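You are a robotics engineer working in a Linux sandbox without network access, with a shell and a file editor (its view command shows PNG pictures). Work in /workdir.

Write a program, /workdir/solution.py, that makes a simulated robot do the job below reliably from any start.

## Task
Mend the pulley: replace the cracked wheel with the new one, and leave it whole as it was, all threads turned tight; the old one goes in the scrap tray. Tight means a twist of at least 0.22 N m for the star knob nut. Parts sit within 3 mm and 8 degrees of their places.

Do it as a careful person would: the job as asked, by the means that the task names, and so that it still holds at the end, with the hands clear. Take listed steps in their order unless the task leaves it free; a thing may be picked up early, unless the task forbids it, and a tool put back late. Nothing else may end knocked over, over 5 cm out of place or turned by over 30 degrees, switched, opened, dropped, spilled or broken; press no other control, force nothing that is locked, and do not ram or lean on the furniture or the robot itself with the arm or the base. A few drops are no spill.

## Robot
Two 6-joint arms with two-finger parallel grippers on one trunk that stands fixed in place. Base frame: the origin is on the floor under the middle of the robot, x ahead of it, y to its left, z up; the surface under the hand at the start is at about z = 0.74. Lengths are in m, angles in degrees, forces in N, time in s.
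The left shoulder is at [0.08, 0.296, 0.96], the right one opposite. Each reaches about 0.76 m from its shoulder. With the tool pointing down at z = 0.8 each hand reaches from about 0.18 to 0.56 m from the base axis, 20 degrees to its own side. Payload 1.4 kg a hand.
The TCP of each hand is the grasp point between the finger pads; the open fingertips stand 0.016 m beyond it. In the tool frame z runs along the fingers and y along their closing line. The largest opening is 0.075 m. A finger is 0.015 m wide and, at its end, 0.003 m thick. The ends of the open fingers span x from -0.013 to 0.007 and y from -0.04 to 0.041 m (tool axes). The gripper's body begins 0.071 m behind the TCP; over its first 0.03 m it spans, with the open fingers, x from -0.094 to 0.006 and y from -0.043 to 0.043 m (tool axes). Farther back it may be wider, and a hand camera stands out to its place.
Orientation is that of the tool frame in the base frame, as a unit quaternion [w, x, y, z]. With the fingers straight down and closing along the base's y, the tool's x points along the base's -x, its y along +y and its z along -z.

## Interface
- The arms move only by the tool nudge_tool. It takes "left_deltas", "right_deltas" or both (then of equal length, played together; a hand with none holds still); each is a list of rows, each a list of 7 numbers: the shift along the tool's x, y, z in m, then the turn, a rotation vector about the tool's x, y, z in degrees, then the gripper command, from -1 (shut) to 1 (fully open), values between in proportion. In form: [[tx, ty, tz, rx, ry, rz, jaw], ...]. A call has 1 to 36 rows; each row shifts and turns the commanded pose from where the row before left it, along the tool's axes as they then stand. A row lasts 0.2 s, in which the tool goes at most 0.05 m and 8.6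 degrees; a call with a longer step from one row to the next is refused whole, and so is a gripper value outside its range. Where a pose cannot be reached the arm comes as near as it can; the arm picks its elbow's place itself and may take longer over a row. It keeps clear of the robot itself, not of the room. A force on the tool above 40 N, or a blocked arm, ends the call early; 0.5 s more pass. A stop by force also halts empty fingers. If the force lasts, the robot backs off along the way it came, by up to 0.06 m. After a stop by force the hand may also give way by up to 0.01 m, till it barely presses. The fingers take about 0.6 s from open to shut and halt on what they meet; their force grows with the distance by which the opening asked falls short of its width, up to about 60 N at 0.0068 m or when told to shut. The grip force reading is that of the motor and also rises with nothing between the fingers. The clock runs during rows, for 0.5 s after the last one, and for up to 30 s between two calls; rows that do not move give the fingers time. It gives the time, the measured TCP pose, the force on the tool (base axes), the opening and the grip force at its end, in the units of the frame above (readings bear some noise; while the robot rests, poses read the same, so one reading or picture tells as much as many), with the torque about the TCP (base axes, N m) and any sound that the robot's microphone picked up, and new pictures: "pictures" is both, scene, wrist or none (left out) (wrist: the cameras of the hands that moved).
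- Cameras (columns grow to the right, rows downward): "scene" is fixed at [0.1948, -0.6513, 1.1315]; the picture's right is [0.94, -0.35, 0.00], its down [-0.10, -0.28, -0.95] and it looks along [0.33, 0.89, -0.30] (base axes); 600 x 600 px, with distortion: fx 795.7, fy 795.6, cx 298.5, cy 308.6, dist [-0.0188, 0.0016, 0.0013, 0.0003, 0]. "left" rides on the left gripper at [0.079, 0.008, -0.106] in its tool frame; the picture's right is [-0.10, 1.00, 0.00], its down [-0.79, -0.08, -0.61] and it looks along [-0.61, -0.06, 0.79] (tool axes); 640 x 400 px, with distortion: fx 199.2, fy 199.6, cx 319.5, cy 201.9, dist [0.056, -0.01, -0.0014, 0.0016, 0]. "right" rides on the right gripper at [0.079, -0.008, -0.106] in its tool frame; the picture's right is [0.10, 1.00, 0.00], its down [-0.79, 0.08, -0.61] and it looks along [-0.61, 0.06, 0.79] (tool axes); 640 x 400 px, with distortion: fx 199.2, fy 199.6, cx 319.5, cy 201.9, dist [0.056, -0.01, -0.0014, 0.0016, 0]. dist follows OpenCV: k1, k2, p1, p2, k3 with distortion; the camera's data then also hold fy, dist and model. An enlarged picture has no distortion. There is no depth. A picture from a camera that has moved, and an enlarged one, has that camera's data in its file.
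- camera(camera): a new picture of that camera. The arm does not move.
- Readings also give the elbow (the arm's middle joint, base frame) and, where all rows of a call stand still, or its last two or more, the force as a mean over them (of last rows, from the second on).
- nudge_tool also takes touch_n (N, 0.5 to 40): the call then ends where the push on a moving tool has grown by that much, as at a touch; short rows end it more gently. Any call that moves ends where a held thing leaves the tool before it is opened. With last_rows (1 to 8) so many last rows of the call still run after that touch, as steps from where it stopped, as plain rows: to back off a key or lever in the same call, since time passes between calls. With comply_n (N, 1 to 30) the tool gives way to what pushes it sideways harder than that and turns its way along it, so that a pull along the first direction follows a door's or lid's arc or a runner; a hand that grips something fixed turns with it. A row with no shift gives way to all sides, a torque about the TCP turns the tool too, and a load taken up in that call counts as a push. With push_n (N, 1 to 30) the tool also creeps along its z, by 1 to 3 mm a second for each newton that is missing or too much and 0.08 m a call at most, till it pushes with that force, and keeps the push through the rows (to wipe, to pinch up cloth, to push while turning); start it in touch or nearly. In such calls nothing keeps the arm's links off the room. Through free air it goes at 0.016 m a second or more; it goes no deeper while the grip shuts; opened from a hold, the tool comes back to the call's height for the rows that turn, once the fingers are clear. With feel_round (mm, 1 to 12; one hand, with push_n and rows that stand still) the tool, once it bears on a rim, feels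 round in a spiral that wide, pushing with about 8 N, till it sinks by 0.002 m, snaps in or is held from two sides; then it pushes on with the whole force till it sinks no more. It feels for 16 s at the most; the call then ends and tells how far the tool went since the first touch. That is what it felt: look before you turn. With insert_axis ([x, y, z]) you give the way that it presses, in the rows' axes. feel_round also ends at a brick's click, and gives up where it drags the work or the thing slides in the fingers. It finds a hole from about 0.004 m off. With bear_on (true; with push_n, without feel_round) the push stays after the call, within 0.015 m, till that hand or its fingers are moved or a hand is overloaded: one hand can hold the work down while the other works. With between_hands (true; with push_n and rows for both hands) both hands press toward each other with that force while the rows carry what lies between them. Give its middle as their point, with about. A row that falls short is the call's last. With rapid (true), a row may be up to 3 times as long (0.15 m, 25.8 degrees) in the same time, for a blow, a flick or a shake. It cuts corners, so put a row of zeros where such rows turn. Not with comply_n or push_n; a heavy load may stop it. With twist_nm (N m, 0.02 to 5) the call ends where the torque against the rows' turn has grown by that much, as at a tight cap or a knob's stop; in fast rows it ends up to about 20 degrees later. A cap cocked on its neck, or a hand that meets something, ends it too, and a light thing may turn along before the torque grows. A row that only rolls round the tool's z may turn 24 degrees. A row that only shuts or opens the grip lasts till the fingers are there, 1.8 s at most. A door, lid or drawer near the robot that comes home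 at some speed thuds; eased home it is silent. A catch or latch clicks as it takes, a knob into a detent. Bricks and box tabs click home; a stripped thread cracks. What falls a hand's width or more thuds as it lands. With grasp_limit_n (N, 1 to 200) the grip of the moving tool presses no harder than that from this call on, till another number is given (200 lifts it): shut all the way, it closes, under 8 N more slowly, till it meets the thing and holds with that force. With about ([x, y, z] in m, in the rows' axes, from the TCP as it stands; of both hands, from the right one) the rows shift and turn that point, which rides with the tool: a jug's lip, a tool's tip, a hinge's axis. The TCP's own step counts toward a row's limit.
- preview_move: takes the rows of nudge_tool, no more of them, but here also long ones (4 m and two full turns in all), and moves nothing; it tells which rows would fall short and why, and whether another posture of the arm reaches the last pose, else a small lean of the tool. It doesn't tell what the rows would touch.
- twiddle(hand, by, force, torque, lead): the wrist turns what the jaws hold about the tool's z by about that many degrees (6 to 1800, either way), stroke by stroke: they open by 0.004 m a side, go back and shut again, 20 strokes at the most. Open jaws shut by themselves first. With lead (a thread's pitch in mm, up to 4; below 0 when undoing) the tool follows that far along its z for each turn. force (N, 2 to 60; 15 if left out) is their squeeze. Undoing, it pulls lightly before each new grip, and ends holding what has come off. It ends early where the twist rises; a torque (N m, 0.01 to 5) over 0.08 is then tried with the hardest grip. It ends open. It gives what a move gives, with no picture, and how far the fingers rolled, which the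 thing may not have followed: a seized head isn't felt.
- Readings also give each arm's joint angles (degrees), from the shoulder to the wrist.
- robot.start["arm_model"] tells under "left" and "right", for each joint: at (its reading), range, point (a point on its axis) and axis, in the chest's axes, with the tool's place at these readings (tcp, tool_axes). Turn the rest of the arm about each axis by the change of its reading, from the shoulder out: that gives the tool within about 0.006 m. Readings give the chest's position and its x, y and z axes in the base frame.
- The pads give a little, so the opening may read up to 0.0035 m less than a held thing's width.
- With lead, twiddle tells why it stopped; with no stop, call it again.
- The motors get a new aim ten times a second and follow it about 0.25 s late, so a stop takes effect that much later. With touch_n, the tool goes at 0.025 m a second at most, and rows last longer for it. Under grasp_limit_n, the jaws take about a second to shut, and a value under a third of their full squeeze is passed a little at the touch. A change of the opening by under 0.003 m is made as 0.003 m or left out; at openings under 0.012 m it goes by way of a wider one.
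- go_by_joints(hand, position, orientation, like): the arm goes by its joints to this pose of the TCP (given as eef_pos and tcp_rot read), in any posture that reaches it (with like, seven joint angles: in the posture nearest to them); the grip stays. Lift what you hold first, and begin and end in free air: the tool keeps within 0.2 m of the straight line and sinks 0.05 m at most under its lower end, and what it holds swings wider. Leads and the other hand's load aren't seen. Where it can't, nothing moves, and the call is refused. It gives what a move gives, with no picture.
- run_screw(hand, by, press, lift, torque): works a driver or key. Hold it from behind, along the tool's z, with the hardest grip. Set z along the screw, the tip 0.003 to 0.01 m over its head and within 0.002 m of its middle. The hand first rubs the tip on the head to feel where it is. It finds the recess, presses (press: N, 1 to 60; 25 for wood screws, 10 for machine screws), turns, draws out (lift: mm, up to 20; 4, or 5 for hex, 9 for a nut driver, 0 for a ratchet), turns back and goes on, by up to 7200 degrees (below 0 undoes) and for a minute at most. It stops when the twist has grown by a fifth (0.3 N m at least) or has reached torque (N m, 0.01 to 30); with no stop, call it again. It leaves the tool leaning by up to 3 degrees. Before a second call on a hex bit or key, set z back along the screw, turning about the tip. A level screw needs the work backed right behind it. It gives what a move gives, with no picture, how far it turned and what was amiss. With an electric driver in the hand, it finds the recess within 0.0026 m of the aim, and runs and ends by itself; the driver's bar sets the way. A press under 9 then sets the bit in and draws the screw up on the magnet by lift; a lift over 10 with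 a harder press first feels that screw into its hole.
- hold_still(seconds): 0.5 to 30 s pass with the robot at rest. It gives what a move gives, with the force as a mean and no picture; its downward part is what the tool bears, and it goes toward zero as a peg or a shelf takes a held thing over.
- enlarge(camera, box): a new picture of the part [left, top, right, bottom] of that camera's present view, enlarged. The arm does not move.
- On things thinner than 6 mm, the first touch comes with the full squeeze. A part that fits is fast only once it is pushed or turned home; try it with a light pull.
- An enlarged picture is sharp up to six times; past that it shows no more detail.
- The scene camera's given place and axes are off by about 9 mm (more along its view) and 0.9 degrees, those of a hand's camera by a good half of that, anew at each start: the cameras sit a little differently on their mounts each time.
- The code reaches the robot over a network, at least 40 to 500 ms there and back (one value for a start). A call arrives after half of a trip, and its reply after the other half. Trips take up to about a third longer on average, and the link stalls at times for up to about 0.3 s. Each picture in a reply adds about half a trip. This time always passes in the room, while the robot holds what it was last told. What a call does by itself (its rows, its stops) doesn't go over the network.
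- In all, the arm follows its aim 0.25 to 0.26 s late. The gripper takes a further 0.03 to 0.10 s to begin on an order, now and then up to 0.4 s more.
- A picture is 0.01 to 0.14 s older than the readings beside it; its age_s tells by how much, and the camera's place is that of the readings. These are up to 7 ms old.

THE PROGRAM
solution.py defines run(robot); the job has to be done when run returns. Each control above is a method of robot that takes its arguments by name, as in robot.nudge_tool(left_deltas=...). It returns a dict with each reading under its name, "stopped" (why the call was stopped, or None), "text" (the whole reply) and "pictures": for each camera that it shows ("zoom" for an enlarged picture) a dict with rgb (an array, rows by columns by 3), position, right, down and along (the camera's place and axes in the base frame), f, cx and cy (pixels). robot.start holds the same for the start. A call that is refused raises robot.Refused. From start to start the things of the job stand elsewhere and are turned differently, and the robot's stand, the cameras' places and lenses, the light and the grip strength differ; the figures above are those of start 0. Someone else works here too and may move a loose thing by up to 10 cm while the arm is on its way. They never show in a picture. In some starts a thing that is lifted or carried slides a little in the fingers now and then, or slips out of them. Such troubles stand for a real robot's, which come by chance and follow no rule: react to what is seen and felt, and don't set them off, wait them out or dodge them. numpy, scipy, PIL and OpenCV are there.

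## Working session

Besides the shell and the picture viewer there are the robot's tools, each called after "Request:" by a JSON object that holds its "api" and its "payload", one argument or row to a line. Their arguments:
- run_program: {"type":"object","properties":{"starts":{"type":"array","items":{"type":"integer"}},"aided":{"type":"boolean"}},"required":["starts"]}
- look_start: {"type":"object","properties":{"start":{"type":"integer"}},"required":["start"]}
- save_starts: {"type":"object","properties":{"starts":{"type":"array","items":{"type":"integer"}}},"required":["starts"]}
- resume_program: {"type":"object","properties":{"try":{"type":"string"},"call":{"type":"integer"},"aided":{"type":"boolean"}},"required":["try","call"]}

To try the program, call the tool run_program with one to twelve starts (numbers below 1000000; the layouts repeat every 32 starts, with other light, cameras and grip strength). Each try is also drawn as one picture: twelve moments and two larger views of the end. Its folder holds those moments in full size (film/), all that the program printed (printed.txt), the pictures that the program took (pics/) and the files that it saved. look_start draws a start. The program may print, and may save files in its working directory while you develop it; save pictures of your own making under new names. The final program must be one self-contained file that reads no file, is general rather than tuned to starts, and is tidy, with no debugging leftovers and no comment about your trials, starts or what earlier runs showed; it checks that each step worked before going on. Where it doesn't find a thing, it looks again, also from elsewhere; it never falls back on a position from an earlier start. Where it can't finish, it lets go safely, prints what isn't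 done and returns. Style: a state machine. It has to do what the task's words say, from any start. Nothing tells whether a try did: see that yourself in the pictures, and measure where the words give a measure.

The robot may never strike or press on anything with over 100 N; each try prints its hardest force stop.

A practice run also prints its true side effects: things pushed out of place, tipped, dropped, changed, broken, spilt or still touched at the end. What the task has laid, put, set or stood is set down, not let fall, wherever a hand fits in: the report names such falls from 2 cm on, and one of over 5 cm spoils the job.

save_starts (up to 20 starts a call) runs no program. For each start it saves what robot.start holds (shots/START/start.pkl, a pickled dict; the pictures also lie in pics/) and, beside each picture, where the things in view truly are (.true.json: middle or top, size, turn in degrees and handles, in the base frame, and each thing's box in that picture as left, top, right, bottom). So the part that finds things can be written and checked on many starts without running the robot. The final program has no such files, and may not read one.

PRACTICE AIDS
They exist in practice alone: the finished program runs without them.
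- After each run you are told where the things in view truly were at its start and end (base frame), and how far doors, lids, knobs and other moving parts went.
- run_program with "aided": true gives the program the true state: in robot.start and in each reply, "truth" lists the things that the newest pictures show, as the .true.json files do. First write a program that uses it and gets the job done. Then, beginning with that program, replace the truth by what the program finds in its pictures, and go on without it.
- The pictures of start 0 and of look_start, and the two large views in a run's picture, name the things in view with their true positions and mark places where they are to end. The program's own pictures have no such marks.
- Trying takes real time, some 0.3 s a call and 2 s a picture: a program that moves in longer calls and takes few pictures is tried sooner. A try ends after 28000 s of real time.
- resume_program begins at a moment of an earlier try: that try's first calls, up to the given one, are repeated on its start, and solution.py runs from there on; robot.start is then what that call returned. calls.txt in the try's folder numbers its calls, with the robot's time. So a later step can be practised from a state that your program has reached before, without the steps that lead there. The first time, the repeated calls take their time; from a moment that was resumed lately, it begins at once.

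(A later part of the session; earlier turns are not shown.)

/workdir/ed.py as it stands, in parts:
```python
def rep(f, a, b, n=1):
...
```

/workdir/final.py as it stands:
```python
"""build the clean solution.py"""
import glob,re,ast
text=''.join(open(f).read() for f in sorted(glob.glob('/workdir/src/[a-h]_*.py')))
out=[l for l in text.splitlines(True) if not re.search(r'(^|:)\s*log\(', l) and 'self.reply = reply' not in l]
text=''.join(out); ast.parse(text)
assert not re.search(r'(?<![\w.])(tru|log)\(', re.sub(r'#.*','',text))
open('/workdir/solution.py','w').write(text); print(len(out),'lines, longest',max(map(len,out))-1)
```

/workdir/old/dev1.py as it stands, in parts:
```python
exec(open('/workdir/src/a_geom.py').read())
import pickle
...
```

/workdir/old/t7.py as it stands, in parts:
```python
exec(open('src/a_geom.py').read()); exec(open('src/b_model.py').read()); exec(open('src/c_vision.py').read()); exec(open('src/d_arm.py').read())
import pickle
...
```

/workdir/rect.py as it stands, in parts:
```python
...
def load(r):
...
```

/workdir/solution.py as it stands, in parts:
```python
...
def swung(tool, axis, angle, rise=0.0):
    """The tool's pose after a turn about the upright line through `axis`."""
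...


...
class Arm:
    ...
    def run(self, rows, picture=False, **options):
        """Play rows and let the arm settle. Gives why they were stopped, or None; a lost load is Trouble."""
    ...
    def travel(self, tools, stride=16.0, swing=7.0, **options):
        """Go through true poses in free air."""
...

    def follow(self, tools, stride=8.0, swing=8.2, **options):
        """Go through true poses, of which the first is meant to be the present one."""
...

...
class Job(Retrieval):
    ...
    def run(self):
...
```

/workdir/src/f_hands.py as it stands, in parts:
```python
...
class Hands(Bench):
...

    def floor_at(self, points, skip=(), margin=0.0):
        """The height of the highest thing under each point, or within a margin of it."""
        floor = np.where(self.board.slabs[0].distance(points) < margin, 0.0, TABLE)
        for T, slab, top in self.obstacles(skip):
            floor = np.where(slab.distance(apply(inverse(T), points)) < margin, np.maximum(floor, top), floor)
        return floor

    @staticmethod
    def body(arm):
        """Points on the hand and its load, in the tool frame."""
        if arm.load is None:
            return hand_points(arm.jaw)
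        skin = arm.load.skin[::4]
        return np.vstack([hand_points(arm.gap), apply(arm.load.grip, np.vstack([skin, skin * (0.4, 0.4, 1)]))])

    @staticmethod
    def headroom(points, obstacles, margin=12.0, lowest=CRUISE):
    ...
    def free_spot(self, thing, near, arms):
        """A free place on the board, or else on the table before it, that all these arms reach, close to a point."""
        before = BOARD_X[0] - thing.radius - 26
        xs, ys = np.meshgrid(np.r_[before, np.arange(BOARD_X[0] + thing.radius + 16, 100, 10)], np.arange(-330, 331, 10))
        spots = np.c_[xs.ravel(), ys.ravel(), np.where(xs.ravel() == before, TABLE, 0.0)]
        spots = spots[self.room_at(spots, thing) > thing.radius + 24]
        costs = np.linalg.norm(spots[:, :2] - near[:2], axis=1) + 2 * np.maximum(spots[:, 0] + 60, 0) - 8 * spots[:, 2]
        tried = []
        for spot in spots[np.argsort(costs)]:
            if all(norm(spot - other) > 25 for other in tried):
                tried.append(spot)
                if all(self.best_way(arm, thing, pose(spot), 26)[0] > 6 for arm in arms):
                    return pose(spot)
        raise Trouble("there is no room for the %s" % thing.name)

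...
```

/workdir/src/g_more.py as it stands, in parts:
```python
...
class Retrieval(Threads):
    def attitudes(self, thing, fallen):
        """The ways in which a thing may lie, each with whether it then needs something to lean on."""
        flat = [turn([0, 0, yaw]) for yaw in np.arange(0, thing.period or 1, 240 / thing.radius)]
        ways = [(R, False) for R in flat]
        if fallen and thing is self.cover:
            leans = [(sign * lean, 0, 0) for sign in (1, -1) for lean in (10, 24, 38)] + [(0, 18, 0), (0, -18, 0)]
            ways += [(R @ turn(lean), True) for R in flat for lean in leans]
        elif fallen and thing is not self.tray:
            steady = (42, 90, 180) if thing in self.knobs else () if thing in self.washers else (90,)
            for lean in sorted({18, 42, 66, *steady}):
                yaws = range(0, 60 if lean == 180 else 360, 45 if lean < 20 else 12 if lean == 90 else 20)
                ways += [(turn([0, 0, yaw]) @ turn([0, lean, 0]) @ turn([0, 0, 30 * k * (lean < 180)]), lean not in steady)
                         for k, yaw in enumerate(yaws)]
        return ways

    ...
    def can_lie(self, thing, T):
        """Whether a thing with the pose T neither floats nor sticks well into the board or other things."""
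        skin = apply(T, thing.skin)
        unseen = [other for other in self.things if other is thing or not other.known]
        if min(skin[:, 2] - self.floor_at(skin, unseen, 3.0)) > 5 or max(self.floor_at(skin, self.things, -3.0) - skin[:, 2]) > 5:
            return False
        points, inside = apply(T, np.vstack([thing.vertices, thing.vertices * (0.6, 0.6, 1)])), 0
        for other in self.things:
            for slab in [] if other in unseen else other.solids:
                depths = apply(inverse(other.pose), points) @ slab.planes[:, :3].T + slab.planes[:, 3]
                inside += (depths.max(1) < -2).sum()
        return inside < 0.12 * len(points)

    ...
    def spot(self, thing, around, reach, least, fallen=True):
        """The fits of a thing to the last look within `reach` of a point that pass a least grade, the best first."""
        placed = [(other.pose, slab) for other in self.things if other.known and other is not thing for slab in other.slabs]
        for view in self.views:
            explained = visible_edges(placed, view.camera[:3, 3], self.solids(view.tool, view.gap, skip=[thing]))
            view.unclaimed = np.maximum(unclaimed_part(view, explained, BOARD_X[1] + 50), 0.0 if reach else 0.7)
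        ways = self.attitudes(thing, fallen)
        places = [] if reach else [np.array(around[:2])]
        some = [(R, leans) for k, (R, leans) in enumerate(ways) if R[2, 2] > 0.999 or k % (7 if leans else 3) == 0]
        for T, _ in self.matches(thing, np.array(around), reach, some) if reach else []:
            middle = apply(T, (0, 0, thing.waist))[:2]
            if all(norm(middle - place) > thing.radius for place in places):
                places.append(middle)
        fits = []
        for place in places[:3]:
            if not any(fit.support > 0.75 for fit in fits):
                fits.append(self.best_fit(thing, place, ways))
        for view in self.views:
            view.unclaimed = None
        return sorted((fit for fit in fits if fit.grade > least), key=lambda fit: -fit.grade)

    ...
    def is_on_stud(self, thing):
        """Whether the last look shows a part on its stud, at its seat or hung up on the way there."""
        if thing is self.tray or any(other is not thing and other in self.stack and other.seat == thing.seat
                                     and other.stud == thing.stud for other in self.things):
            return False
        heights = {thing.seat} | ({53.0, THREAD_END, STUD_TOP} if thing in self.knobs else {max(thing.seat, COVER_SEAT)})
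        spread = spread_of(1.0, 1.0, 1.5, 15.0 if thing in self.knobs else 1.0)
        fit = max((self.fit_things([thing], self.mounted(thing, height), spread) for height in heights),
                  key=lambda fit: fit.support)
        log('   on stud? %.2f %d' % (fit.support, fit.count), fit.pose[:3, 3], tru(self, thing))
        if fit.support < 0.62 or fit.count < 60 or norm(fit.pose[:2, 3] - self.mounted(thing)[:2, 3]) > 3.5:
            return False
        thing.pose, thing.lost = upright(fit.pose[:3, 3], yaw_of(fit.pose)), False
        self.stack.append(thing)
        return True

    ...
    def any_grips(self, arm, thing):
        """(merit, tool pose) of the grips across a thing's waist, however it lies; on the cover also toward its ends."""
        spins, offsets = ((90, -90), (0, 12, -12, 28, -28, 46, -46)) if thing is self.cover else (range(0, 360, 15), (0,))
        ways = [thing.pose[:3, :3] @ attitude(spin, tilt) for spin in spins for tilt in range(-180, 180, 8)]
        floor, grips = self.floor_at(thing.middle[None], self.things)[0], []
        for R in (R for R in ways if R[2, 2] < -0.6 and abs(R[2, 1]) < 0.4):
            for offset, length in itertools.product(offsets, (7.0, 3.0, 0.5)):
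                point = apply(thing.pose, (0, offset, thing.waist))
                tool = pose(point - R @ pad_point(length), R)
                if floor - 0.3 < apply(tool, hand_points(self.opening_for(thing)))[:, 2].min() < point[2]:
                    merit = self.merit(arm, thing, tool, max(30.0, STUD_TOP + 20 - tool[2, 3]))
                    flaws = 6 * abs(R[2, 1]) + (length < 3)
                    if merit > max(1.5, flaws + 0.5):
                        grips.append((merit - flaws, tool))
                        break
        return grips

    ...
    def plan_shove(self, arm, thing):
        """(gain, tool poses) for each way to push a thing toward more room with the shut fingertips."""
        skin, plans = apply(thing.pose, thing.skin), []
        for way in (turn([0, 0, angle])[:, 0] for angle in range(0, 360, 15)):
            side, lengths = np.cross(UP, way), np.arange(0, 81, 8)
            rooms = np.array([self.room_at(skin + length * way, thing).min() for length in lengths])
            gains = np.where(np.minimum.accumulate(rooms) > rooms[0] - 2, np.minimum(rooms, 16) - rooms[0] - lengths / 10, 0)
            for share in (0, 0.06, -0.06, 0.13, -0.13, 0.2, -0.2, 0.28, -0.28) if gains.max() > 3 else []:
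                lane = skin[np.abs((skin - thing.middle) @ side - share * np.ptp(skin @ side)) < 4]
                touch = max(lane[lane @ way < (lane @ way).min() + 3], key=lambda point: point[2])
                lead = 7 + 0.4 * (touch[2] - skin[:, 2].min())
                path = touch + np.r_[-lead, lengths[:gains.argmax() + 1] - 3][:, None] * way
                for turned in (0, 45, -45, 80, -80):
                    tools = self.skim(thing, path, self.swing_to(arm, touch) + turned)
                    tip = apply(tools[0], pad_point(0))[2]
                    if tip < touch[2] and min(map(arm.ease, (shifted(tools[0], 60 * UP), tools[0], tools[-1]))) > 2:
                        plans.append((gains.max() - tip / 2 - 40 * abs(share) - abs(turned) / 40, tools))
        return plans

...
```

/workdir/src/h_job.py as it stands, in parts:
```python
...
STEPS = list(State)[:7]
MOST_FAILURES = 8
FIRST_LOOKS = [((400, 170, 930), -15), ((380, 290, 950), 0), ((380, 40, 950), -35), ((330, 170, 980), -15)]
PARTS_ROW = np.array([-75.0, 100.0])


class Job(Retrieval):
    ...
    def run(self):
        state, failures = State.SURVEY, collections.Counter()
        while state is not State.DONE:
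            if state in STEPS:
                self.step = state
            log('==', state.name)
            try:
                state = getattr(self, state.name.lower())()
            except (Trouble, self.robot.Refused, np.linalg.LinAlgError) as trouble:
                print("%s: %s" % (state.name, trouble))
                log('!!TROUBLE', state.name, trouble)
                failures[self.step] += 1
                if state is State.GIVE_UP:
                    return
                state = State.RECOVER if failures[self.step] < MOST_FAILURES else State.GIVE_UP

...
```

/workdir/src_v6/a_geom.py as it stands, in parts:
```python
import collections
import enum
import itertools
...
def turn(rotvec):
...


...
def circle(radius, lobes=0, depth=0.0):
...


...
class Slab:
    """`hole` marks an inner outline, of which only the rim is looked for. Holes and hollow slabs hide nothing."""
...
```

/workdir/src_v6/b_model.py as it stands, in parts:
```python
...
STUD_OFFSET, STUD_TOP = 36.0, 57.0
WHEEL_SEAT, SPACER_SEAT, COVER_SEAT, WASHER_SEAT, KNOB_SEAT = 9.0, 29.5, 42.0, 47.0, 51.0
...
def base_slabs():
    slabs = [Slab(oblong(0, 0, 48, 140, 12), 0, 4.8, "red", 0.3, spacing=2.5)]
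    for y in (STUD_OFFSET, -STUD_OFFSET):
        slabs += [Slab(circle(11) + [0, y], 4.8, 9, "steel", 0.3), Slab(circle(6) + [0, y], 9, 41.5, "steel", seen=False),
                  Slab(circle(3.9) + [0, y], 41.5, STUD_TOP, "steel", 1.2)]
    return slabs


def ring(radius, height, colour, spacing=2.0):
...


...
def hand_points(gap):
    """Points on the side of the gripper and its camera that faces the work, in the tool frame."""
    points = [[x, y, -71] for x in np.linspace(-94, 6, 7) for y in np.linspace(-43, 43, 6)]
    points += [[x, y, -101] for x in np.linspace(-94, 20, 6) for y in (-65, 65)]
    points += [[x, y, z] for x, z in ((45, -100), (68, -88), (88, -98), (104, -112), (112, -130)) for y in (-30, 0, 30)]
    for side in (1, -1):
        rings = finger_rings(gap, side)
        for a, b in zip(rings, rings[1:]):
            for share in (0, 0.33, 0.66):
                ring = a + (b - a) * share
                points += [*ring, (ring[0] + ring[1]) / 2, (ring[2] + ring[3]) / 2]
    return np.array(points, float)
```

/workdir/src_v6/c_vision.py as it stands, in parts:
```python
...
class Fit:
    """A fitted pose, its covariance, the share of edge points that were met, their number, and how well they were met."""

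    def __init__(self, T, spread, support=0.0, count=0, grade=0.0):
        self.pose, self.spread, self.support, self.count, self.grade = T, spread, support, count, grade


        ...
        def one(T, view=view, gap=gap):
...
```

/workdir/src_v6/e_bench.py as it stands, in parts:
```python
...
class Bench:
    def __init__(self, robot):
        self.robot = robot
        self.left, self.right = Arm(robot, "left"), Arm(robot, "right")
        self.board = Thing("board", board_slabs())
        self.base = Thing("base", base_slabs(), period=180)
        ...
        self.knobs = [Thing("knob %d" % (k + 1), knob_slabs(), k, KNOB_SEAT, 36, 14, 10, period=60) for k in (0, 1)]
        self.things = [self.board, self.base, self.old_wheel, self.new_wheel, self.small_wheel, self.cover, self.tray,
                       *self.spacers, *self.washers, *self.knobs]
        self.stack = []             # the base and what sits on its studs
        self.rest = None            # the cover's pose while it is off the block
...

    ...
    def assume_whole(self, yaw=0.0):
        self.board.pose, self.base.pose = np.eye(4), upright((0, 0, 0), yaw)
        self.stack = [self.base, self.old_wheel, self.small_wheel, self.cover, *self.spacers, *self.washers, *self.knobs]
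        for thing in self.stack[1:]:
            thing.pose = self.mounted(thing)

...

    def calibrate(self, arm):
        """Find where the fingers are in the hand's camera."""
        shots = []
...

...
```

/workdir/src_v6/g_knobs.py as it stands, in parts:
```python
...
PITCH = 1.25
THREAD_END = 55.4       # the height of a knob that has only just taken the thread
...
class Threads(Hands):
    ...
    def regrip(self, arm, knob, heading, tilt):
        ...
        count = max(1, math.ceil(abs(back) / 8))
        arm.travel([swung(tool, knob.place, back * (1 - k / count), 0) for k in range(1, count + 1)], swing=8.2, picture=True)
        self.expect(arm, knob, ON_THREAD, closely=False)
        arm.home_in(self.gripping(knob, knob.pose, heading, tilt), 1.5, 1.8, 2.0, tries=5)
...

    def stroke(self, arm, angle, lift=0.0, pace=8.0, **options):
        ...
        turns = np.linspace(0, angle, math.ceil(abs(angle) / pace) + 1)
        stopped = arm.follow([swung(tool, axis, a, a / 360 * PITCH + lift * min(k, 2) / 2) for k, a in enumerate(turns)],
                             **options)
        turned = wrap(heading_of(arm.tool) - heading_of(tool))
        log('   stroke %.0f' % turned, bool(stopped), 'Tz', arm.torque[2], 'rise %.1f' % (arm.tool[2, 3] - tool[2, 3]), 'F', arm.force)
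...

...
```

```bash
cd /workdir; cat > /tmp/e.py <<'EOF'
from ed import *
rep('a_geom.py','''import collections
import enum''','''"""Mend the pulley block: swap its cracked wheel for the new one and scrap the old one.

The job is the state machine `Job` at the end of this file. It rests on these layers:

    poses, shapes, things   models of the board, the block's parts, the tray and the gripper
    vision                  fits those models to the edges in the pictures of the hands' cameras
    Arm                     moves a hand by true poses, learning the readings' errors from its camera
    Bench                   keeps track of what lies where
    Hands                   picks up, sets down, and lowers parts onto the studs
    Threads                 turns the knobs off, on and tight
    Retrieval               finds things that were dropped or moved, and lays them out again
"""
import collections
import enum''')
rep('b_model.py','''"steel", 0.3), Slab(circle(6) + [0, y], 9, 41.5''','''"steel", 0.3),
                  Slab(circle(6) + [0, y], 9, 41.5''')
rep('c_vision.py','''the share of edge points that were met, their number, and how well they were met."""''','''the share of edge points that were met, their number, and a grade."""''')
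rep('e_bench.py','''self.small_wheel, self.cover, *self.spacers, *self.washers, *self.knobs]
        for''','''self.small_wheel, self.cover,
                      *self.spacers, *self.washers, *self.knobs]
        for''')
rep('f_hands.py','''100, 10)], np.arange(-330, 331, 10))''','''100, 10)],
                             np.arange(-330, 331, 10))''')
rep('g_knobs.py','''        arm.travel([swung(tool, knob.place, back * (1 - k / count), 0) for k in range(1, count + 1)], swing=8.2, picture=True)
''','''        way = [swung(tool, knob.place, back * (1 - k / count)) for k in range(1, count + 1)]
        arm.travel(way, swing=8.2, picture=True)
''')
rep('g_knobs.py','''        stopped = arm.follow([swung(tool, axis, a, a / 360 * PITCH + lift * min(k, 2) / 2) for k, a in enumerate(turns)],
                             **options)
''','''        way = [swung(tool, axis, a, a / 360 * PITCH + lift * min(k, 2) / 2) for k, a in enumerate(turns)]
        stopped = arm.follow(way, **options)
''')
rep('g_more.py','''                ways += [(turn([0, 0, yaw]) @ turn([0, lean, 0]) @ turn([0, 0, 30 * k * (lean < 180)]), lean not in steady)
''','''                spin = 30 if lean < 180 else 0
                ways += [(turn([0, 0, yaw]) @ turn([0, lean, 0]) @ turn([0, 0, spin * k]), lean not in steady)
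''')
rep('g_more.py','''        if min(skin[:, 2] - self.floor_at(skin, unseen, 3.0)) > 5 or max(self.floor_at(skin, self.things, -3.0) - skin[:, 2]) > 5:
''','''        floats = min(skin[:, 2] - self.floor_at(skin, unseen, 3.0)) > 5
        if floats or max(self.floor_at(skin, self.things, -3.0) - skin[:, 2]) > 5:
''')
rep('g_more.py''','''if other.known and other is not thing for slab in other.slabs]''','''if other.known and other is not thing
                  for slab in other.slabs]''')
rep('g_more.py','''        heights = {thing.seat} | ({53.0, THREAD_END, STUD_TOP} if thing in self.knobs else {max(thing.seat, COVER_SEAT)})
''','''        heights = {53.0, THREAD_END, STUD_TOP} if thing in self.knobs else {max(thing.seat, COVER_SEAT)}
        heights.add(thing.seat)
''')
rep('g_more.py','''however it lies; on the cover also toward its ends."""
        spins, offsets = ((90, -90), (0, 12, -12, 28, -28, 46, -46)) if thing is self.cover else (range(0, 360, 15), (0,))
''','''however it lies; on the cover also off centre."""
        spins = (90, -90) if thing is self.cover else range(0, 360, 15)
        offsets = (0, 12, -12, 28, -28, 46, -46) if thing is self.cover else (0,)
''')
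rep('g_more.py','''            gains = np.where(np.minimum.accumulate(rooms) > rooms[0] - 2, np.minimum(rooms, 16) - rooms[0] - lengths / 10, 0)
''','''            unblocked = np.minimum.accumulate(rooms) > rooms[0] - 2
            gains = np.where(unblocked, np.minimum(rooms, 16) - rooms[0] - lengths / 10, 0)
''')
rep('e_bench.py','''    def calibrate(self, arm):''','''    @staticmethod
    def calibrate(arm):''')
rep('b_model.py','''                ring = a + (b - a) * share
                points += [*ring, (ring[0] + ring[1]) / 2, (ring[2] + ring[3]) / 2]''','''                corners = a + (b - a) * share
                points += [*corners, (corners[0] + corners[1]) / 2, (corners[2] + corners[3]) / 2]''')
EOF
PYTHONPATH=. python3 /tmp/e.py; python3 final.py; python3 /tmp/unused.py | tail -2; cat > /tmp/a.py <<'EOF'
import sys,pickle; sys.path.insert(0,'/workdir')
import solution
class R:
    start=pickle.load(open('/workdir/shots/0/start.pkl','rb'))
    class Refused(Exception): pass
    def __getattr__(s,n):
        def f(**k): raise s.Refused('no')
        return f
solution.run(R())
EOF
python3 /tmp/a.py
```

```text
2234 lines, longest 120
undefined {'trouble', 'itertools', 'enum', 'cv2', 'collections', 'np', 'Rotation', 'ConvexHull', 'math'}
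long []
SURVEY: no
SURVEY: no
SURVEY: no
SURVEY: no
SURVEY: no
SURVEY: no
SURVEY: no
SURVEY: no
Not done: find the block, the new wheel and the scrap tray; unscrew the knobs; take off the washers, the cover and the spacer; put the cracked wheel in the scrap tray; put on the new wheel, the spacer, the cover and the washers; screw the knobs on tight; check the result.
GIVE_UP: no
```

```bash
cd /workdir; cat > /tmp/e.py <<'EOF'
from ed import *
rep('h_job.py','''except (Trouble, self.robot.Refused, np.linalg.LinAlgError) as trouble:''','''except (Trouble, self.robot.Refused, *FIT_ERRORS) as trouble:''')
rep('h_job.py','''MOST_FAILURES = 8
''','''MOST_FAILURES = 8                       # of one step, before the job is given up
FIT_ERRORS = (ValueError, cv2.error)    # a fit that breaks down counts as a failed step
''')
rep('h_job.py','''PARTS_ROW = np.array([-75.0, 100.0])
''','''PARTS_ROW = np.array([-75.0, 100.0])    # the small parts are laid out about here
''')
EOF
PYTHONPATH=. python3 /tmp/e.py; python3 -c "import numpy as np; print(issubclass(np.linalg.LinAlgError,ValueError))"; python3 final.py; python3 /tmp/a.py | tail -1; cp solution.py final_v1.py; rm -rf src_v7; cp -r src src_v7; grep -n -i -e "log\b" -e truth -e "open(" -e reply solution.py | head -20
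```

```text
True
2235 lines, longest 120
GIVE_UP: no
370:# How log(red, green, blue) differs between the inside of an edge and its outside.
374:# The least and the most of log(green), log(red / green) and log(blue / green) that a colour shows.
483:    logs = np.log(profile + 10)
526:            merit = np.log(odds.sum(1) + 0.15).sum() / 6 - 0.5 * (step - pulled) @ weight @ (step - pulled)
574:    red, green, blue = np.moveaxis(np.log(colours + 8), -1, 0)
612:    logs = np.log(view.image + 20)
758:    def take(self, reply):
759:        w, x, y, z = reply[self.side + "_tcp_rot"]
760:        reading = pose(np.array(reply[self.side + "_eef_pos"]) * 1000, Rotation.from_quat([x, y, z, w]).as_matrix())
761:        angles = np.array(reply[self.side + "_joint angles"], float)[Chain.JOINTS]
770:        self.gap = reply[self.side + "_finger_gap"] * 1000
771:        self.force = np.array(reply[self.side + "_ft_force"], float)
772:        self.torque = np.array(reply[self.side + "_ft_torque"], float)
773:        self.fresh = reply.get("pictures", {}).get(self.side)       # the picture taken since the last move
842:            reply = self.robot.nudge_tool(**{self.side + "_deltas": rows[first:first + 36]},
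844:            self.take(reply)
845:            stopped = reply["stopped"]
849:            if "out of reach" in reply["text"]:
```

Request:
{"api": "run_program", "payload": {
  "starts": [100,101,102,103,104,105,106,107,108,109,110,111]
}}

```text
start 100: the program crashed; ended at 16 s after 10 calls; force stops 0; side effects: none; picture: runs/034_start100/film.png
truly, at the start (base frame, m): small black wheel middle [0.505, 0.084, 0.768], turned -90.0 degrees; new wheel middle [0.485, -0.045, 0.759], turned -90.0 degrees; pulley block cover middle [0.505, 0.12, 0.793], turned -90.0 degrees; thick washer middle [0.505, 0.156, 0.798], turned -90.0 degrees; thick washer middle [0.505, 0.084, 0.798], turned -90.0 degrees; star knob nut middle [0.505, 0.156, 0.81], turned -90.0 degrees; star knob nut middle [0.505, 0.084, 0.81], turned -90.0 degrees; cracked wheel middle [0.505, 0.156, 0.768], turned -90.0 degrees; scrap top [0.515, -0.17, 0.753], turned -90.0 degrees; pulley block base middle [0.505, 0.12, 0.778], turned -90.0 degrees; pulley project board middle [0.55, 0.12, 0.749], turned -90.0 degrees; scrap tray middle [0.515, -0.17, 0.761], turned -90.0 degrees
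truly, at the end (base frame, m): small black wheel middle [0.505, 0.084, 0.768], turned -90.0 degrees; new wheel middle [0.485, -0.045, 0.759], turned -90.0 degrees; pulley block cover middle [0.505, 0.12, 0.793], turned -90.0 degrees; thick washer middle [0.505, 0.156, 0.798], turned -90.0 degrees; thick washer middle [0.505, 0.084, 0.798], turned -90.0 degrees; star knob nut middle [0.505, 0.156, 0.81], turned -90.0 degrees; star knob nut middle [0.505, 0.084, 0.81], turned -90.0 degrees; cracked wheel middle [0.505, 0.156, 0.768], turned -90.0 degrees; scrap top [0.515, -0.17, 0.753], turned -90.0 degrees; pulley block base middle [0.505, 0.12, 0.778], turned -90.0 degrees; pulley project board middle [0.55, 0.12, 0.749], turned -90.0 degrees; pulley block leaflet middle [0.823, 0.137, 0.873], turned -90.0 degrees; scrap tray middle [0.515, -0.17, 0.761], turned -90.0 degrees
Traceback (most recent call last):
  File "solution.py", line 2235, in run
    Job(robot).run()
    ~~~~~~~~~~~~~~^^
  File "solution.py", line 2060, in run
    state = getattr(self, state.name.lower())()
  File "solution.py", line 2076, in survey
    self.choose_rest()
    ~~~~~~~~~~~~~~~~^^
  File "solution.py", line 1332, in choose_rest
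    self.rest = max(rests, key=lambda rest: min(4.0, self.best_way(self.left, self.cover, rest, TILTS[0])[0]))
                ~~~^^^^^^^^^^^^^^^^^^^^^^^^^^^^^^^^^^^^^^^^^^^^^^^^^^^^^^^^^^^^^^^^^^^^^^^^^^^^^^^^^^^^^^^^^^^
  File "solution.py", line 1332, in <lambda>
    self.rest = max(rests, key=lambda rest: min(4.0, self.best_way(self.left, self.cover, rest, TILTS[0])[0]))
                                                     ~~~~~~~~~~~~~^^^^^^^^^^^^^^^^^^^^^^^^^^^^^^^^^^^^^^^
  File "solution.py", line 1317, in best_way
    best = max(best, (self.merit(arm, thing, tool, lift) - abs(turned) / 100, swing + turned))
                      ~~~~~~~~~~^^^^^^^^^^^^^^^^^^^^^^^^
  File "solution.py", line 1303, in merit
    room = self.clearance(apply(tool, hand_points(self.opening_for(thing))), self.obstacles(skip=[thing]))
                                                  ~~~~~~~~~~~~~~~~^^^^^^^
  File "solution.py", line 1294, in opening_for
    return min(thing.width + 18, 66.0 if self.within_tray(thing) else FULL_OPENING)
                                         ~~~~~~~~~~~~~~~~^^^^^^^
  File "solution.py", line 1290, in within_tray
    return np.abs(apply(inverse(self.tray.pose), thing.place)[:2]).max() < 50
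                        ~~~~~~~^^^^^^^^^^^^^^^^
  File "solution.py", line 51, in inverse
    return pose(-T[:3, :3].T @ T[:3, 3], T[:3, :3].T)
                 ~^^^^^^^^
TypeError: 'NoneType' object is not subscriptable

start 101: the program crashed; ended at 19 s after 10 calls; force stops 0; side effects: none; picture: runs/034_start101/film.png
truly, at the start (base frame, m): small black wheel middle [0.505, 0.084, 0.768], turned -90.0 degrees; new wheel middle [0.475, -0.032, 0.759], turned 178.0 degrees; pulley block cover middle [0.505, 0.12, 0.793], turned -90.0 degrees; thick washer middle [0.505, 0.156, 0.798], turned -90.0 degrees; thick washer middle [0.505, 0.084, 0.798], turned -90.0 degrees; star knob nut middle [0.505, 0.156, 0.81], turned -90.0 degrees; star knob nut middle [0.505, 0.084, 0.81], turned -90.0 degrees; cracked wheel middle [0.505, 0.156, 0.768], turned -90.0 degrees; scrap top [0.515, -0.17, 0.753], turned -90.0 degrees; scrap tray middle [0.515, -0.17, 0.761], turned -90.0 degrees; pulley block base middle [0.505, 0.12, 0.778], turned -90.0 degrees; pulley project board middle [0.55, 0.12, 0.749], turned -90.0 degrees
truly, at the end (base frame, m): small black wheel middle [0.505, 0.084, 0.768], turned -90.0 degrees; new wheel middle [0.475, -0.032, 0.759], turned 178.0 degrees; pulley block cover middle [0.505, 0.12, 0.793], turned -90.0 degrees; thick washer middle [0.505, 0.156, 0.798], turned -90.0 degrees; thick washer middle [0.505, 0.084, 0.798], turned -90.0 degrees; star knob nut middle [0.505, 0.156, 0.81], turned -90.0 degrees; star knob nut middle [0.505, 0.084, 0.81], turned -90.0 degrees; cracked wheel middle [0.505, 0.156, 0.768], turned -90.0 degrees; scrap top [0.515, -0.17, 0.753], turned -90.0 degrees; pulley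 block base middle [0.505, 0.12, 0.778], turned -90.0 degrees; pulley project board middle [0.55, 0.12, 0.749], turned -90.0 degrees; pulley block leaflet middle [0.828, 0.148, 0.873], turned -90.0 degrees; scrap tray middle [0.515, -0.17, 0.761], turned -90.0 degrees
Traceback (most recent call last):
  File "solution.py", line 2235, in run
    Job(robot).run()
    ~~~~~~~~~~~~~~^^
  File "solution.py", line 2060, in run
    state = getattr(self, state.name.lower())()
  File "solution.py", line 2076, in survey
    self.choose_rest()
    ~~~~~~~~~~~~~~~~^^
  File "solution.py", line 1332, in choose_rest
    self.rest = max(rests, key=lambda rest: min(4.0, self.best_way(self.left, self.cover, rest, TILTS[0])[0]))
                ~~~^^^^^^^^^^^^^^^^^^^^^^^^^^^^^^^^^^^^^^^^^^^^^^^^^^^^^^^^^^^^^^^^^^^^^^^^^^^^^^^^^^^^^^^^^^^
  File "solution.py", line 1332, in <lambda>
    self.rest = max(rests, key=lambda rest: min(4.0, self.best_way(self.left, self.cover, rest, TILTS[0])[0]))
                                                     ~~~~~~~~~~~~~^^^^^^^^^^^^^^^^^^^^^^^^^^^^^^^^^^^^^^^
  File "solution.py", line 1317, in best_way
    best = max(best, (self.merit(arm, thing, tool, lift) - abs(turned) / 100, swing + turned))
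                      ~~~~~~~~~~^^^^^^^^^^^^^^^^^^^^^^^^
  File "solution.py", line 1303, in merit
    room = self.clearance(apply(tool, hand_points(self.opening_for(thing))), self.obstacles(skip=[thing]))
                                                  ~~~~~~~~~~~~~~~~^^^^^^^
  File "solution.py", line 1294, in opening_for
    return min(thing.width + 18, 66.0 if self.within_tray(thing) else FULL_OPENING)
                                         ~~~~~~~~~~~~~~~~^^^^^^^
  File "solution.py", line 1290, in within_tray
    return np.abs(apply(inverse(self.tray.pose), thing.place)[:2]).max() < 50
                        ~~~~~~~^^^^^^^^^^^^^^^^
  File "solution.py", line 51, in inverse
    return pose(-T[:3, :3].T @ T[:3, 3], T[:3, :3].T)
                 ~^^^^^^^^
TypeError: 'NoneType' object is not subscriptable

start 102: the program crashed; ended at 17 s after 10 calls; force stops 0; side effects: none; picture: runs/034_start102/film.png
truly, at the start (base frame, m): small black wheel middle [0.505, 0.084, 0.768], turned -90.0 degrees; new wheel middle [0.491, -0.016, 0.759], turned 55.0 degrees; pulley block cover middle [0.505, 0.12, 0.793], turned -90.0 degrees; thick washer middle [0.505, 0.156, 0.798], turned -90.0 degrees; thick washer middle [0.505, 0.084, 0.798], turned -90.0 degrees; star knob nut middle [0.505, 0.156, 0.81], turned -90.0 degrees; star knob nut middle [0.505, 0.084, 0.81], turned -90.0 degrees; cracked wheel middle [0.505, 0.156, 0.768], turned -90.0 degrees; scrap top [0.515, -0.17, 0.753], turned -90.0 degrees; pulley block base middle [0.505, 0.12, 0.778], turned -90.0 degrees; scrap tray middle [0.515, -0.17, 0.761], turned -90.0 degrees; pulley project board middle [0.55, 0.12, 0.749], turned -90.0 degrees
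truly, at the end (base frame, m): small black wheel middle [0.505, 0.084, 0.768], turned -90.0 degrees; new wheel middle [0.491, -0.016, 0.759], turned 55.0 degrees; pulley block cover middle [0.505, 0.12, 0.793], turned -90.0 degrees; thick washer middle [0.505, 0.156, 0.798], turned -90.0 degrees; thick washer middle [0.505, 0.084, 0.798], turned -90.0 degrees; star knob nut middle [0.505, 0.156, 0.81], turned -90.0 degrees; star knob nut middle [0.505, 0.084, 0.81], turned -90.0 degrees; cracked wheel middle [0.505, 0.156, 0.768], turned -90.0 degrees; scrap top [0.515, -0.17, 0.753], turned -90.0 degrees; pulley block base middle [0.505, 0.12, 0.778], turned -90.0 degrees; pulley project board middle [0.55, 0.12, 0.749], turned -90.0 degrees; scrap tray middle [0.515, -0.17, 0.761], turned -90.0 degrees; pulley block leaflet middle [0.827, 0.062, 0.873], turned -89.0 degrees
Traceback (most recent call last):
  File "solution.py", line 2235, in run
    Job(robot).run()
    ~~~~~~~~~~~~~~^^
  File "solution.py", line 2060, in run
    state = getattr(self, state.name.lower())()
  File "solution.py", line 2076, in survey
    self.choose_rest()
    ~~~~~~~~~~~~~~~~^^
  File "solution.py", line 1332, in choose_rest
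    self.rest = max(rests, key=lambda rest: min(4.0, self.best_way(self.left, self.cover, rest, TILTS[0])[0]))
                ~~~^^^^^^^^^^^^^^^^^^^^^^^^^^^^^^^^^^^^^^^^^^^^^^^^^^^^^^^^^^^^^^^^^^^^^^^^^^^^^^^^^^^^^^^^^^^
  File "solution.py", line 1332, in <lambda>
    self.rest = max(rests, key=lambda rest: min(4.0, self.best_way(self.left, self.cover, rest, TILTS[0])[0]))
                                                     ~~~~~~~~~~~~~^^^^^^^^^^^^^^^^^^^^^^^^^^^^^^^^^^^^^^^
  File "solution.py", line 1317, in best_way
    best = max(best, (self.merit(arm, thing, tool, lift) - abs(turned) / 100, swing + turned))
                      ~~~~~~~~~~^^^^^^^^^^^^^^^^^^^^^^^^
  File "solution.py", line 1303, in merit
    room = self.clearance(apply(tool, hand_points(self.opening_for(thing))), self.obstacles(skip=[thing]))
                                                  ~~~~~~~~~~~~~~~~^^^^^^^
  File "solution.py", line 1294, in opening_for
    return min(thing.width + 18, 66.0 if self.within_tray(thing) else FULL_OPENING)
                                         ~~~~~~~~~~~~~~~~^^^^^^^
  File "solution.py", line 1290, in within_tray
    return np.abs(apply(inverse(self.tray.pose), thing.place)[:2]).max() < 50
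                        ~~~~~~~^^^^^^^^^^^^^^^^
  File "solution.py", line 51, in inverse
    return pose(-T[:3, :3].T @ T[:3, 3], T[:3, :3].T)
                 ~^^^^^^^^
TypeError: 'NoneType' object is not subscriptable

start 103: the program crashed; ended at 20 s after 10 calls; force stops 0; side effects: none; picture: runs/034_start103/film.png
truly, at the start (base frame, m): small black wheel middle [0.505, 0.084, 0.768], turned -90.0 degrees; new wheel middle [0.485, -0.045, 0.759], turned -90.0 degrees; pulley block cover middle [0.505, 0.12, 0.793], turned -90.0 degrees; thick washer middle [0.505, 0.156, 0.798], turned -90.0 degrees; thick washer middle [0.505, 0.084, 0.798], turned -90.0 degrees; star knob nut middle [0.505, 0.156, 0.81], turned -90.0 degrees; star knob nut middle [0.505, 0.084, 0.81], turned -90.0 degrees; cracked wheel middle [0.505, 0.156, 0.768], turned -90.0 degrees; scrap top [0.515, -0.17, 0.753], turned -90.0 degrees; pulley block base middle [0.505, 0.12, 0.778], turned -90.0 degrees; pulley project board middle [0.55, 0.12, 0.749], turned -90.0 degrees; scrap tray middle [0.515, -0.17, 0.761], turned -90.0 degrees
truly, at the end (base frame, m): small black wheel middle [0.505, 0.084, 0.768], turned -90.0 degrees; new wheel middle [0.485, -0.045, 0.759], turned -90.0 degrees; pulley block cover middle [0.505, 0.12, 0.793], turned -90.0 degrees; thick washer middle [0.505, 0.156, 0.798], turned -90.0 degrees; thick washer middle [0.505, 0.084, 0.798], turned -90.0 degrees; star knob nut middle [0.505, 0.156, 0.81], turned -90.0 degrees; star knob nut middle [0.505, 0.084, 0.81], turned -90.0 degrees; cracked wheel middle [0.505, 0.156, 0.768], turned -90.0 degrees; scrap top [0.515, -0.17, 0.753], turned -90.0 degrees; pulley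 block base middle [0.505, 0.12, 0.778], turned -90.0 degrees; pulley project board middle [0.55, 0.12, 0.749], turned -90.0 degrees; scrap tray middle [0.515, -0.17, 0.761], turned -90.0 degrees; pulley block leaflet middle [0.839, 0.147, 0.873], turned -88.0 degrees
Traceback (most recent call last):
  File "solution.py", line 2235, in run
    Job(robot).run()
    ~~~~~~~~~~~~~~^^
  File "solution.py", line 2060, in run
    state = getattr(self, state.name.lower())()
  File "solution.py", line 2076, in survey
    self.choose_rest()
    ~~~~~~~~~~~~~~~~^^
  File "solution.py", line 1332, in choose_rest
    self.rest = max(rests, key=lambda rest: min(4.0, self.best_way(self.left, self.cover, rest, TILTS[0])[0]))
                ~~~^^^^^^^^^^^^^^^^^^^^^^^^^^^^^^^^^^^^^^^^^^^^^^^^^^^^^^^^^^^^^^^^^^^^^^^^^^^^^^^^^^^^^^^^^^^
  File "solution.py", line 1332, in <lambda>
    self.rest = max(rests, key=lambda rest: min(4.0, self.best_way(self.left, self.cover, rest, TILTS[0])[0]))
                                                     ~~~~~~~~~~~~~^^^^^^^^^^^^^^^^^^^^^^^^^^^^^^^^^^^^^^^
  File "solution.py", line 1317, in best_way
    best = max(best, (self.merit(arm, thing, tool, lift) - abs(turned) / 100, swing + turned))
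                      ~~~~~~~~~~^^^^^^^^^^^^^^^^^^^^^^^^
  File "solution.py", line 1303, in merit
    room = self.clearance(apply(tool, hand_points(self.opening_for(thing))), self.obstacles(skip=[thing]))
                                                  ~~~~~~~~~~~~~~~~^^^^^^^
  File "solution.py", line 1294, in opening_for
    return min(thing.width + 18, 66.0 if self.within_tray(thing) else FULL_OPENING)
                                         ~~~~~~~~~~~~~~~~^^^^^^^
  File "solution.py", line 1290, in within_tray
    return np.abs(apply(inverse(self.tray.pose), thing.place)[:2]).max() < 50
                        ~~~~~~~^^^^^^^^^^^^^^^^
  File "solution.py", line 51, in inverse
    return pose(-T[:3, :3].T @ T[:3, 3], T[:3, :3].T)
                 ~^^^^^^^^
TypeError: 'NoneType' object is not subscriptable

start 104: the program crashed; ended at 19 s after 10 calls; force stops 0; side effects: none; picture: runs/034_start104/film.png
truly, at the start (base frame, m): small black wheel middle [0.505, 0.084, 0.768], turned -90.0 degrees; new wheel middle [0.476, -0.06, 0.759], turned 143.0 degrees; pulley block cover middle [0.505, 0.12, 0.793], turned -90.0 degrees; thick washer middle [0.505, 0.156, 0.798], turned -90.0 degrees; thick washer middle [0.505, 0.084, 0.798], turned -90.0 degrees; star knob nut middle [0.505, 0.156, 0.81], turned -90.0 degrees; star knob nut middle [0.505, 0.084, 0.81], turned -90.0 degrees; cracked wheel middle [0.505, 0.156, 0.768], turned -90.0 degrees; scrap top [0.515, -0.17, 0.753], turned -90.0 degrees; pulley block base middle [0.505, 0.12, 0.778], turned -90.0 degrees; pulley project board middle [0.55, 0.12, 0.749], turned -90.0 degrees; scrap tray middle [0.515, -0.17, 0.761], turned -90.0 degrees
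truly, at the end (base frame, m): small black wheel middle [0.505, 0.084, 0.768], turned -90.0 degrees; new wheel middle [0.476, -0.06, 0.759], turned 143.0 degrees; pulley block cover middle [0.505, 0.12, 0.793], turned -90.0 degrees; thick washer middle [0.505, 0.156, 0.798], turned -90.0 degrees; thick washer middle [0.505, 0.084, 0.798], turned -90.0 degrees; star knob nut middle [0.505, 0.156, 0.81], turned -90.0 degrees; star knob nut middle [0.505, 0.084, 0.81], turned -90.0 degrees; cracked wheel middle [0.505, 0.156, 0.768], turned -90.0 degrees; scrap top [0.515, -0.17, 0.753], turned -90.0 degrees; pulley block base middle [0.505, 0.12, 0.778], turned -90.0 degrees; pulley project board middle [0.55, 0.12, 0.749], turned -90.0 degrees; scrap tray middle [0.515, -0.17, 0.761], turned -90.0 degrees; pulley block leaflet middle [0.835, 0.136, 0.873], turned -93.0 degrees
Traceback (most recent call last):
  File "solution.py", line 2235, in run
    Job(robot).run()
    ~~~~~~~~~~~~~~^^
  File "solution.py", line 2060, in run
    state = getattr(self, state.name.lower())()
  File "solution.py", line 2076, in survey
    self.choose_rest()
    ~~~~~~~~~~~~~~~~^^
  File "solution.py", line 1332, in choose_rest
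    self.rest = max(rests, key=lambda rest: min(4.0, self.best_way(self.left, self.cover, rest, TILTS[0])[0]))
                ~~~^^^^^^^^^^^^^^^^^^^^^^^^^^^^^^^^^^^^^^^^^^^^^^^^^^^^^^^^^^^^^^^^^^^^^^^^^^^^^^^^^^^^^^^^^^^
  File "solution.py", line 1332, in <lambda>
    self.rest = max(rests, key=lambda rest: min(4.0, self.best_way(self.left, self.cover, rest, TILTS[0])[0]))
                                                     ~~~~~~~~~~~~~^^^^^^^^^^^^^^^^^^^^^^^^^^^^^^^^^^^^^^^
  File "solution.py", line 1317, in best_way
    best = max(best, (self.merit(arm, thing, tool, lift) - abs(turned) / 100, swing + turned))
                      ~~~~~~~~~~^^^^^^^^^^^^^^^^^^^^^^^^
  File "solution.py", line 1303, in merit
    room = self.clearance(apply(tool, hand_points(self.opening_for(thing))), self.obstacles(skip=[thing]))
                                                  ~~~~~~~~~~~~~~~~^^^^^^^
  File "solution.py", line 1294, in opening_for
    return min(thing.width + 18, 66.0 if self.within_tray(thing) else FULL_OPENING)
                                         ~~~~~~~~~~~~~~~~^^^^^^^
  File "solution.py", line 1290, in within_tray
    return np.abs(apply(inverse(self.tray.pose), thing.place)[:2]).max() < 50
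                        ~~~~~~~^^^^^^^^^^^^^^^^
  File "solution.py", line 51, in inverse
    return pose(-T[:3, :3].T @ T[:3, 3], T[:3, :3].T)
                 ~^^^^^^^^
TypeError: 'NoneType' object is not subscriptable

start 105: the program crashed; ended at 19 s after 10 calls; force stops 0; side effects: none; picture: runs/034_start105/film.png
truly, at the start (base frame, m): small black wheel middle [0.505, 0.034, 0.768], turned -90.0 degrees; new wheel middle [0.485, -0.095, 0.759], turned -90.0 degrees; pulley block cover middle [0.505, 0.07, 0.793], turned -90.0 degrees; brass spacer middle [0.505, 0.106, 0.784], turned -90.0 degrees; thick washer middle [0.505, 0.106, 0.798], turned -90.0 degrees; brass spacer middle [0.505, 0.034, 0.784], turned -90.0 degrees; thick washer middle [0.505, 0.034, 0.798], turned -90.0 degrees; star knob nut middle [0.505, 0.106, 0.81], turned -90.0 degrees; star knob nut middle [0.505, 0.034, 0.81], turned -90.0 degrees; cracked wheel middle [0.505, 0.106, 0.768], turned -90.0 degrees; scrap top [0.515, -0.22, 0.753], turned -90.0 degrees; scrap tray middle [0.515, -0.22, 0.761], turned -90.0 degrees; pulley block base middle [0.505, 0.07, 0.778], turned -90.0 degrees; pulley project board middle [0.55, 0.07, 0.749], turned -90.0 degrees
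truly, at the end (base frame, m): small black wheel middle [0.505, 0.034, 0.768], turned -90.0 degrees; new wheel middle [0.485, -0.095, 0.759], turned -90.0 degrees; pulley block cover middle [0.505, 0.07, 0.793], turned -90.0 degrees; brass spacer middle [0.505, 0.106, 0.784], turned -90.0 degrees; thick washer middle [0.505, 0.106, 0.798], turned -90.0 degrees; thick washer middle [0.505, 0.034, 0.798], turned -90.0 degrees; star knob nut middle [0.505, 0.106, 0.81], turned -90.0 degrees; star knob nut middle [0.505, 0.034, 0.81], turned -90.0 degrees; cracked wheel middle [0.505, 0.106, 0.768], turned -90.0 degrees; scrap top [0.515, -0.22, 0.753], turned -90.0 degrees; pulley block base middle [0.505, 0.07, 0.778], turned -90.0 degrees; pulley project board middle [0.55, 0.07, 0.749], turned -90.0 degrees; scrap tray middle [0.515, -0.22, 0.761], turned -90.0 degrees; pulley block leaflet middle [0.842, 0.098, 0.873], turned -89.0 degrees
Traceback (most recent call last):
  File "solution.py", line 2235, in run
    Job(robot).run()
    ~~~~~~~~~~~~~~^^
  File "solution.py", line 2060, in run
    state = getattr(self, state.name.lower())()
  File "solution.py", line 2076, in survey
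    self.choose_rest()
    ~~~~~~~~~~~~~~~~^^
  File "solution.py", line 1332, in choose_rest
    self.rest = max(rests, key=lambda rest: min(4.0, self.best_way(self.left, self.cover, rest, TILTS[0])[0]))
                ~~~^^^^^^^^^^^^^^^^^^^^^^^^^^^^^^^^^^^^^^^^^^^^^^^^^^^^^^^^^^^^^^^^^^^^^^^^^^^^^^^^^^^^^^^^^^^
  File "solution.py", line 1332, in <lambda>
    self.rest = max(rests, key=lambda rest: min(4.0, self.best_way(self.left, self.cover, rest, TILTS[0])[0]))
                                                     ~~~~~~~~~~~~~^^^^^^^^^^^^^^^^^^^^^^^^^^^^^^^^^^^^^^^
  File "solution.py", line 1317, in best_way
    best = max(best, (self.merit(arm, thing, tool, lift) - abs(turned) / 100, swing + turned))
                      ~~~~~~~~~~^^^^^^^^^^^^^^^^^^^^^^^^
  File "solution.py", line 1303, in merit
    room = self.clearance(apply(tool, hand_points(self.opening_for(thing))), self.obstacles(skip=[thing]))
                                                  ~~~~~~~~~~~~~~~~^^^^^^^
  File "solution.py", line 1294, in opening_for
    return min(thing.width + 18, 66.0 if self.within_tray(thing) else FULL_OPENING)
                                         ~~~~~~~~~~~~~~~~^^^^^^^
  File "solution.py", line 1290, in within_tray
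    return np.abs(apply(inverse(self.tray.pose), thing.place)[:2]).max() < 50
                        ~~~~~~~^^^^^^^^^^^^^^^^
  File "solution.py", line 51, in inverse
    return pose(-T[:3, :3].T @ T[:3, 3], T[:3, :3].T)
                 ~^^^^^^^^
TypeError: 'NoneType' object is not subscriptable

start 106: the program crashed; ended at 16 s after 10 calls; force stops 0; side effects: none; picture: runs/034_start106/film.png
truly, at the start (base frame, m): small black wheel middle [0.505, 0.034, 0.768], turned -90.0 degrees; new wheel middle [0.48, -0.053, 0.759], turned 177.0 degrees; pulley block cover middle [0.505, 0.07, 0.793], turned -90.0 degrees; thick washer middle [0.505, 0.106, 0.798], turned -90.0 degrees; brass spacer middle [0.505, 0.034, 0.784], turned -90.0 degrees; thick washer middle [0.505, 0.034, 0.798], turned -90.0 degrees; star knob nut middle [0.505, 0.106, 0.81], turned -90.0 degrees; star knob nut middle [0.505, 0.034, 0.81], turned -90.0 degrees; cracked wheel middle [0.505, 0.106, 0.768], turned -90.0 degrees; scrap top [0.515, -0.22, 0.753], turned -90.0 degrees; pulley block base middle [0.505, 0.07, 0.778], turned -90.0 degrees; scrap tray middle [0.515, -0.22, 0.761], turned -90.0 degrees; pulley project board middle [0.55, 0.07, 0.749], turned -90.0 degrees
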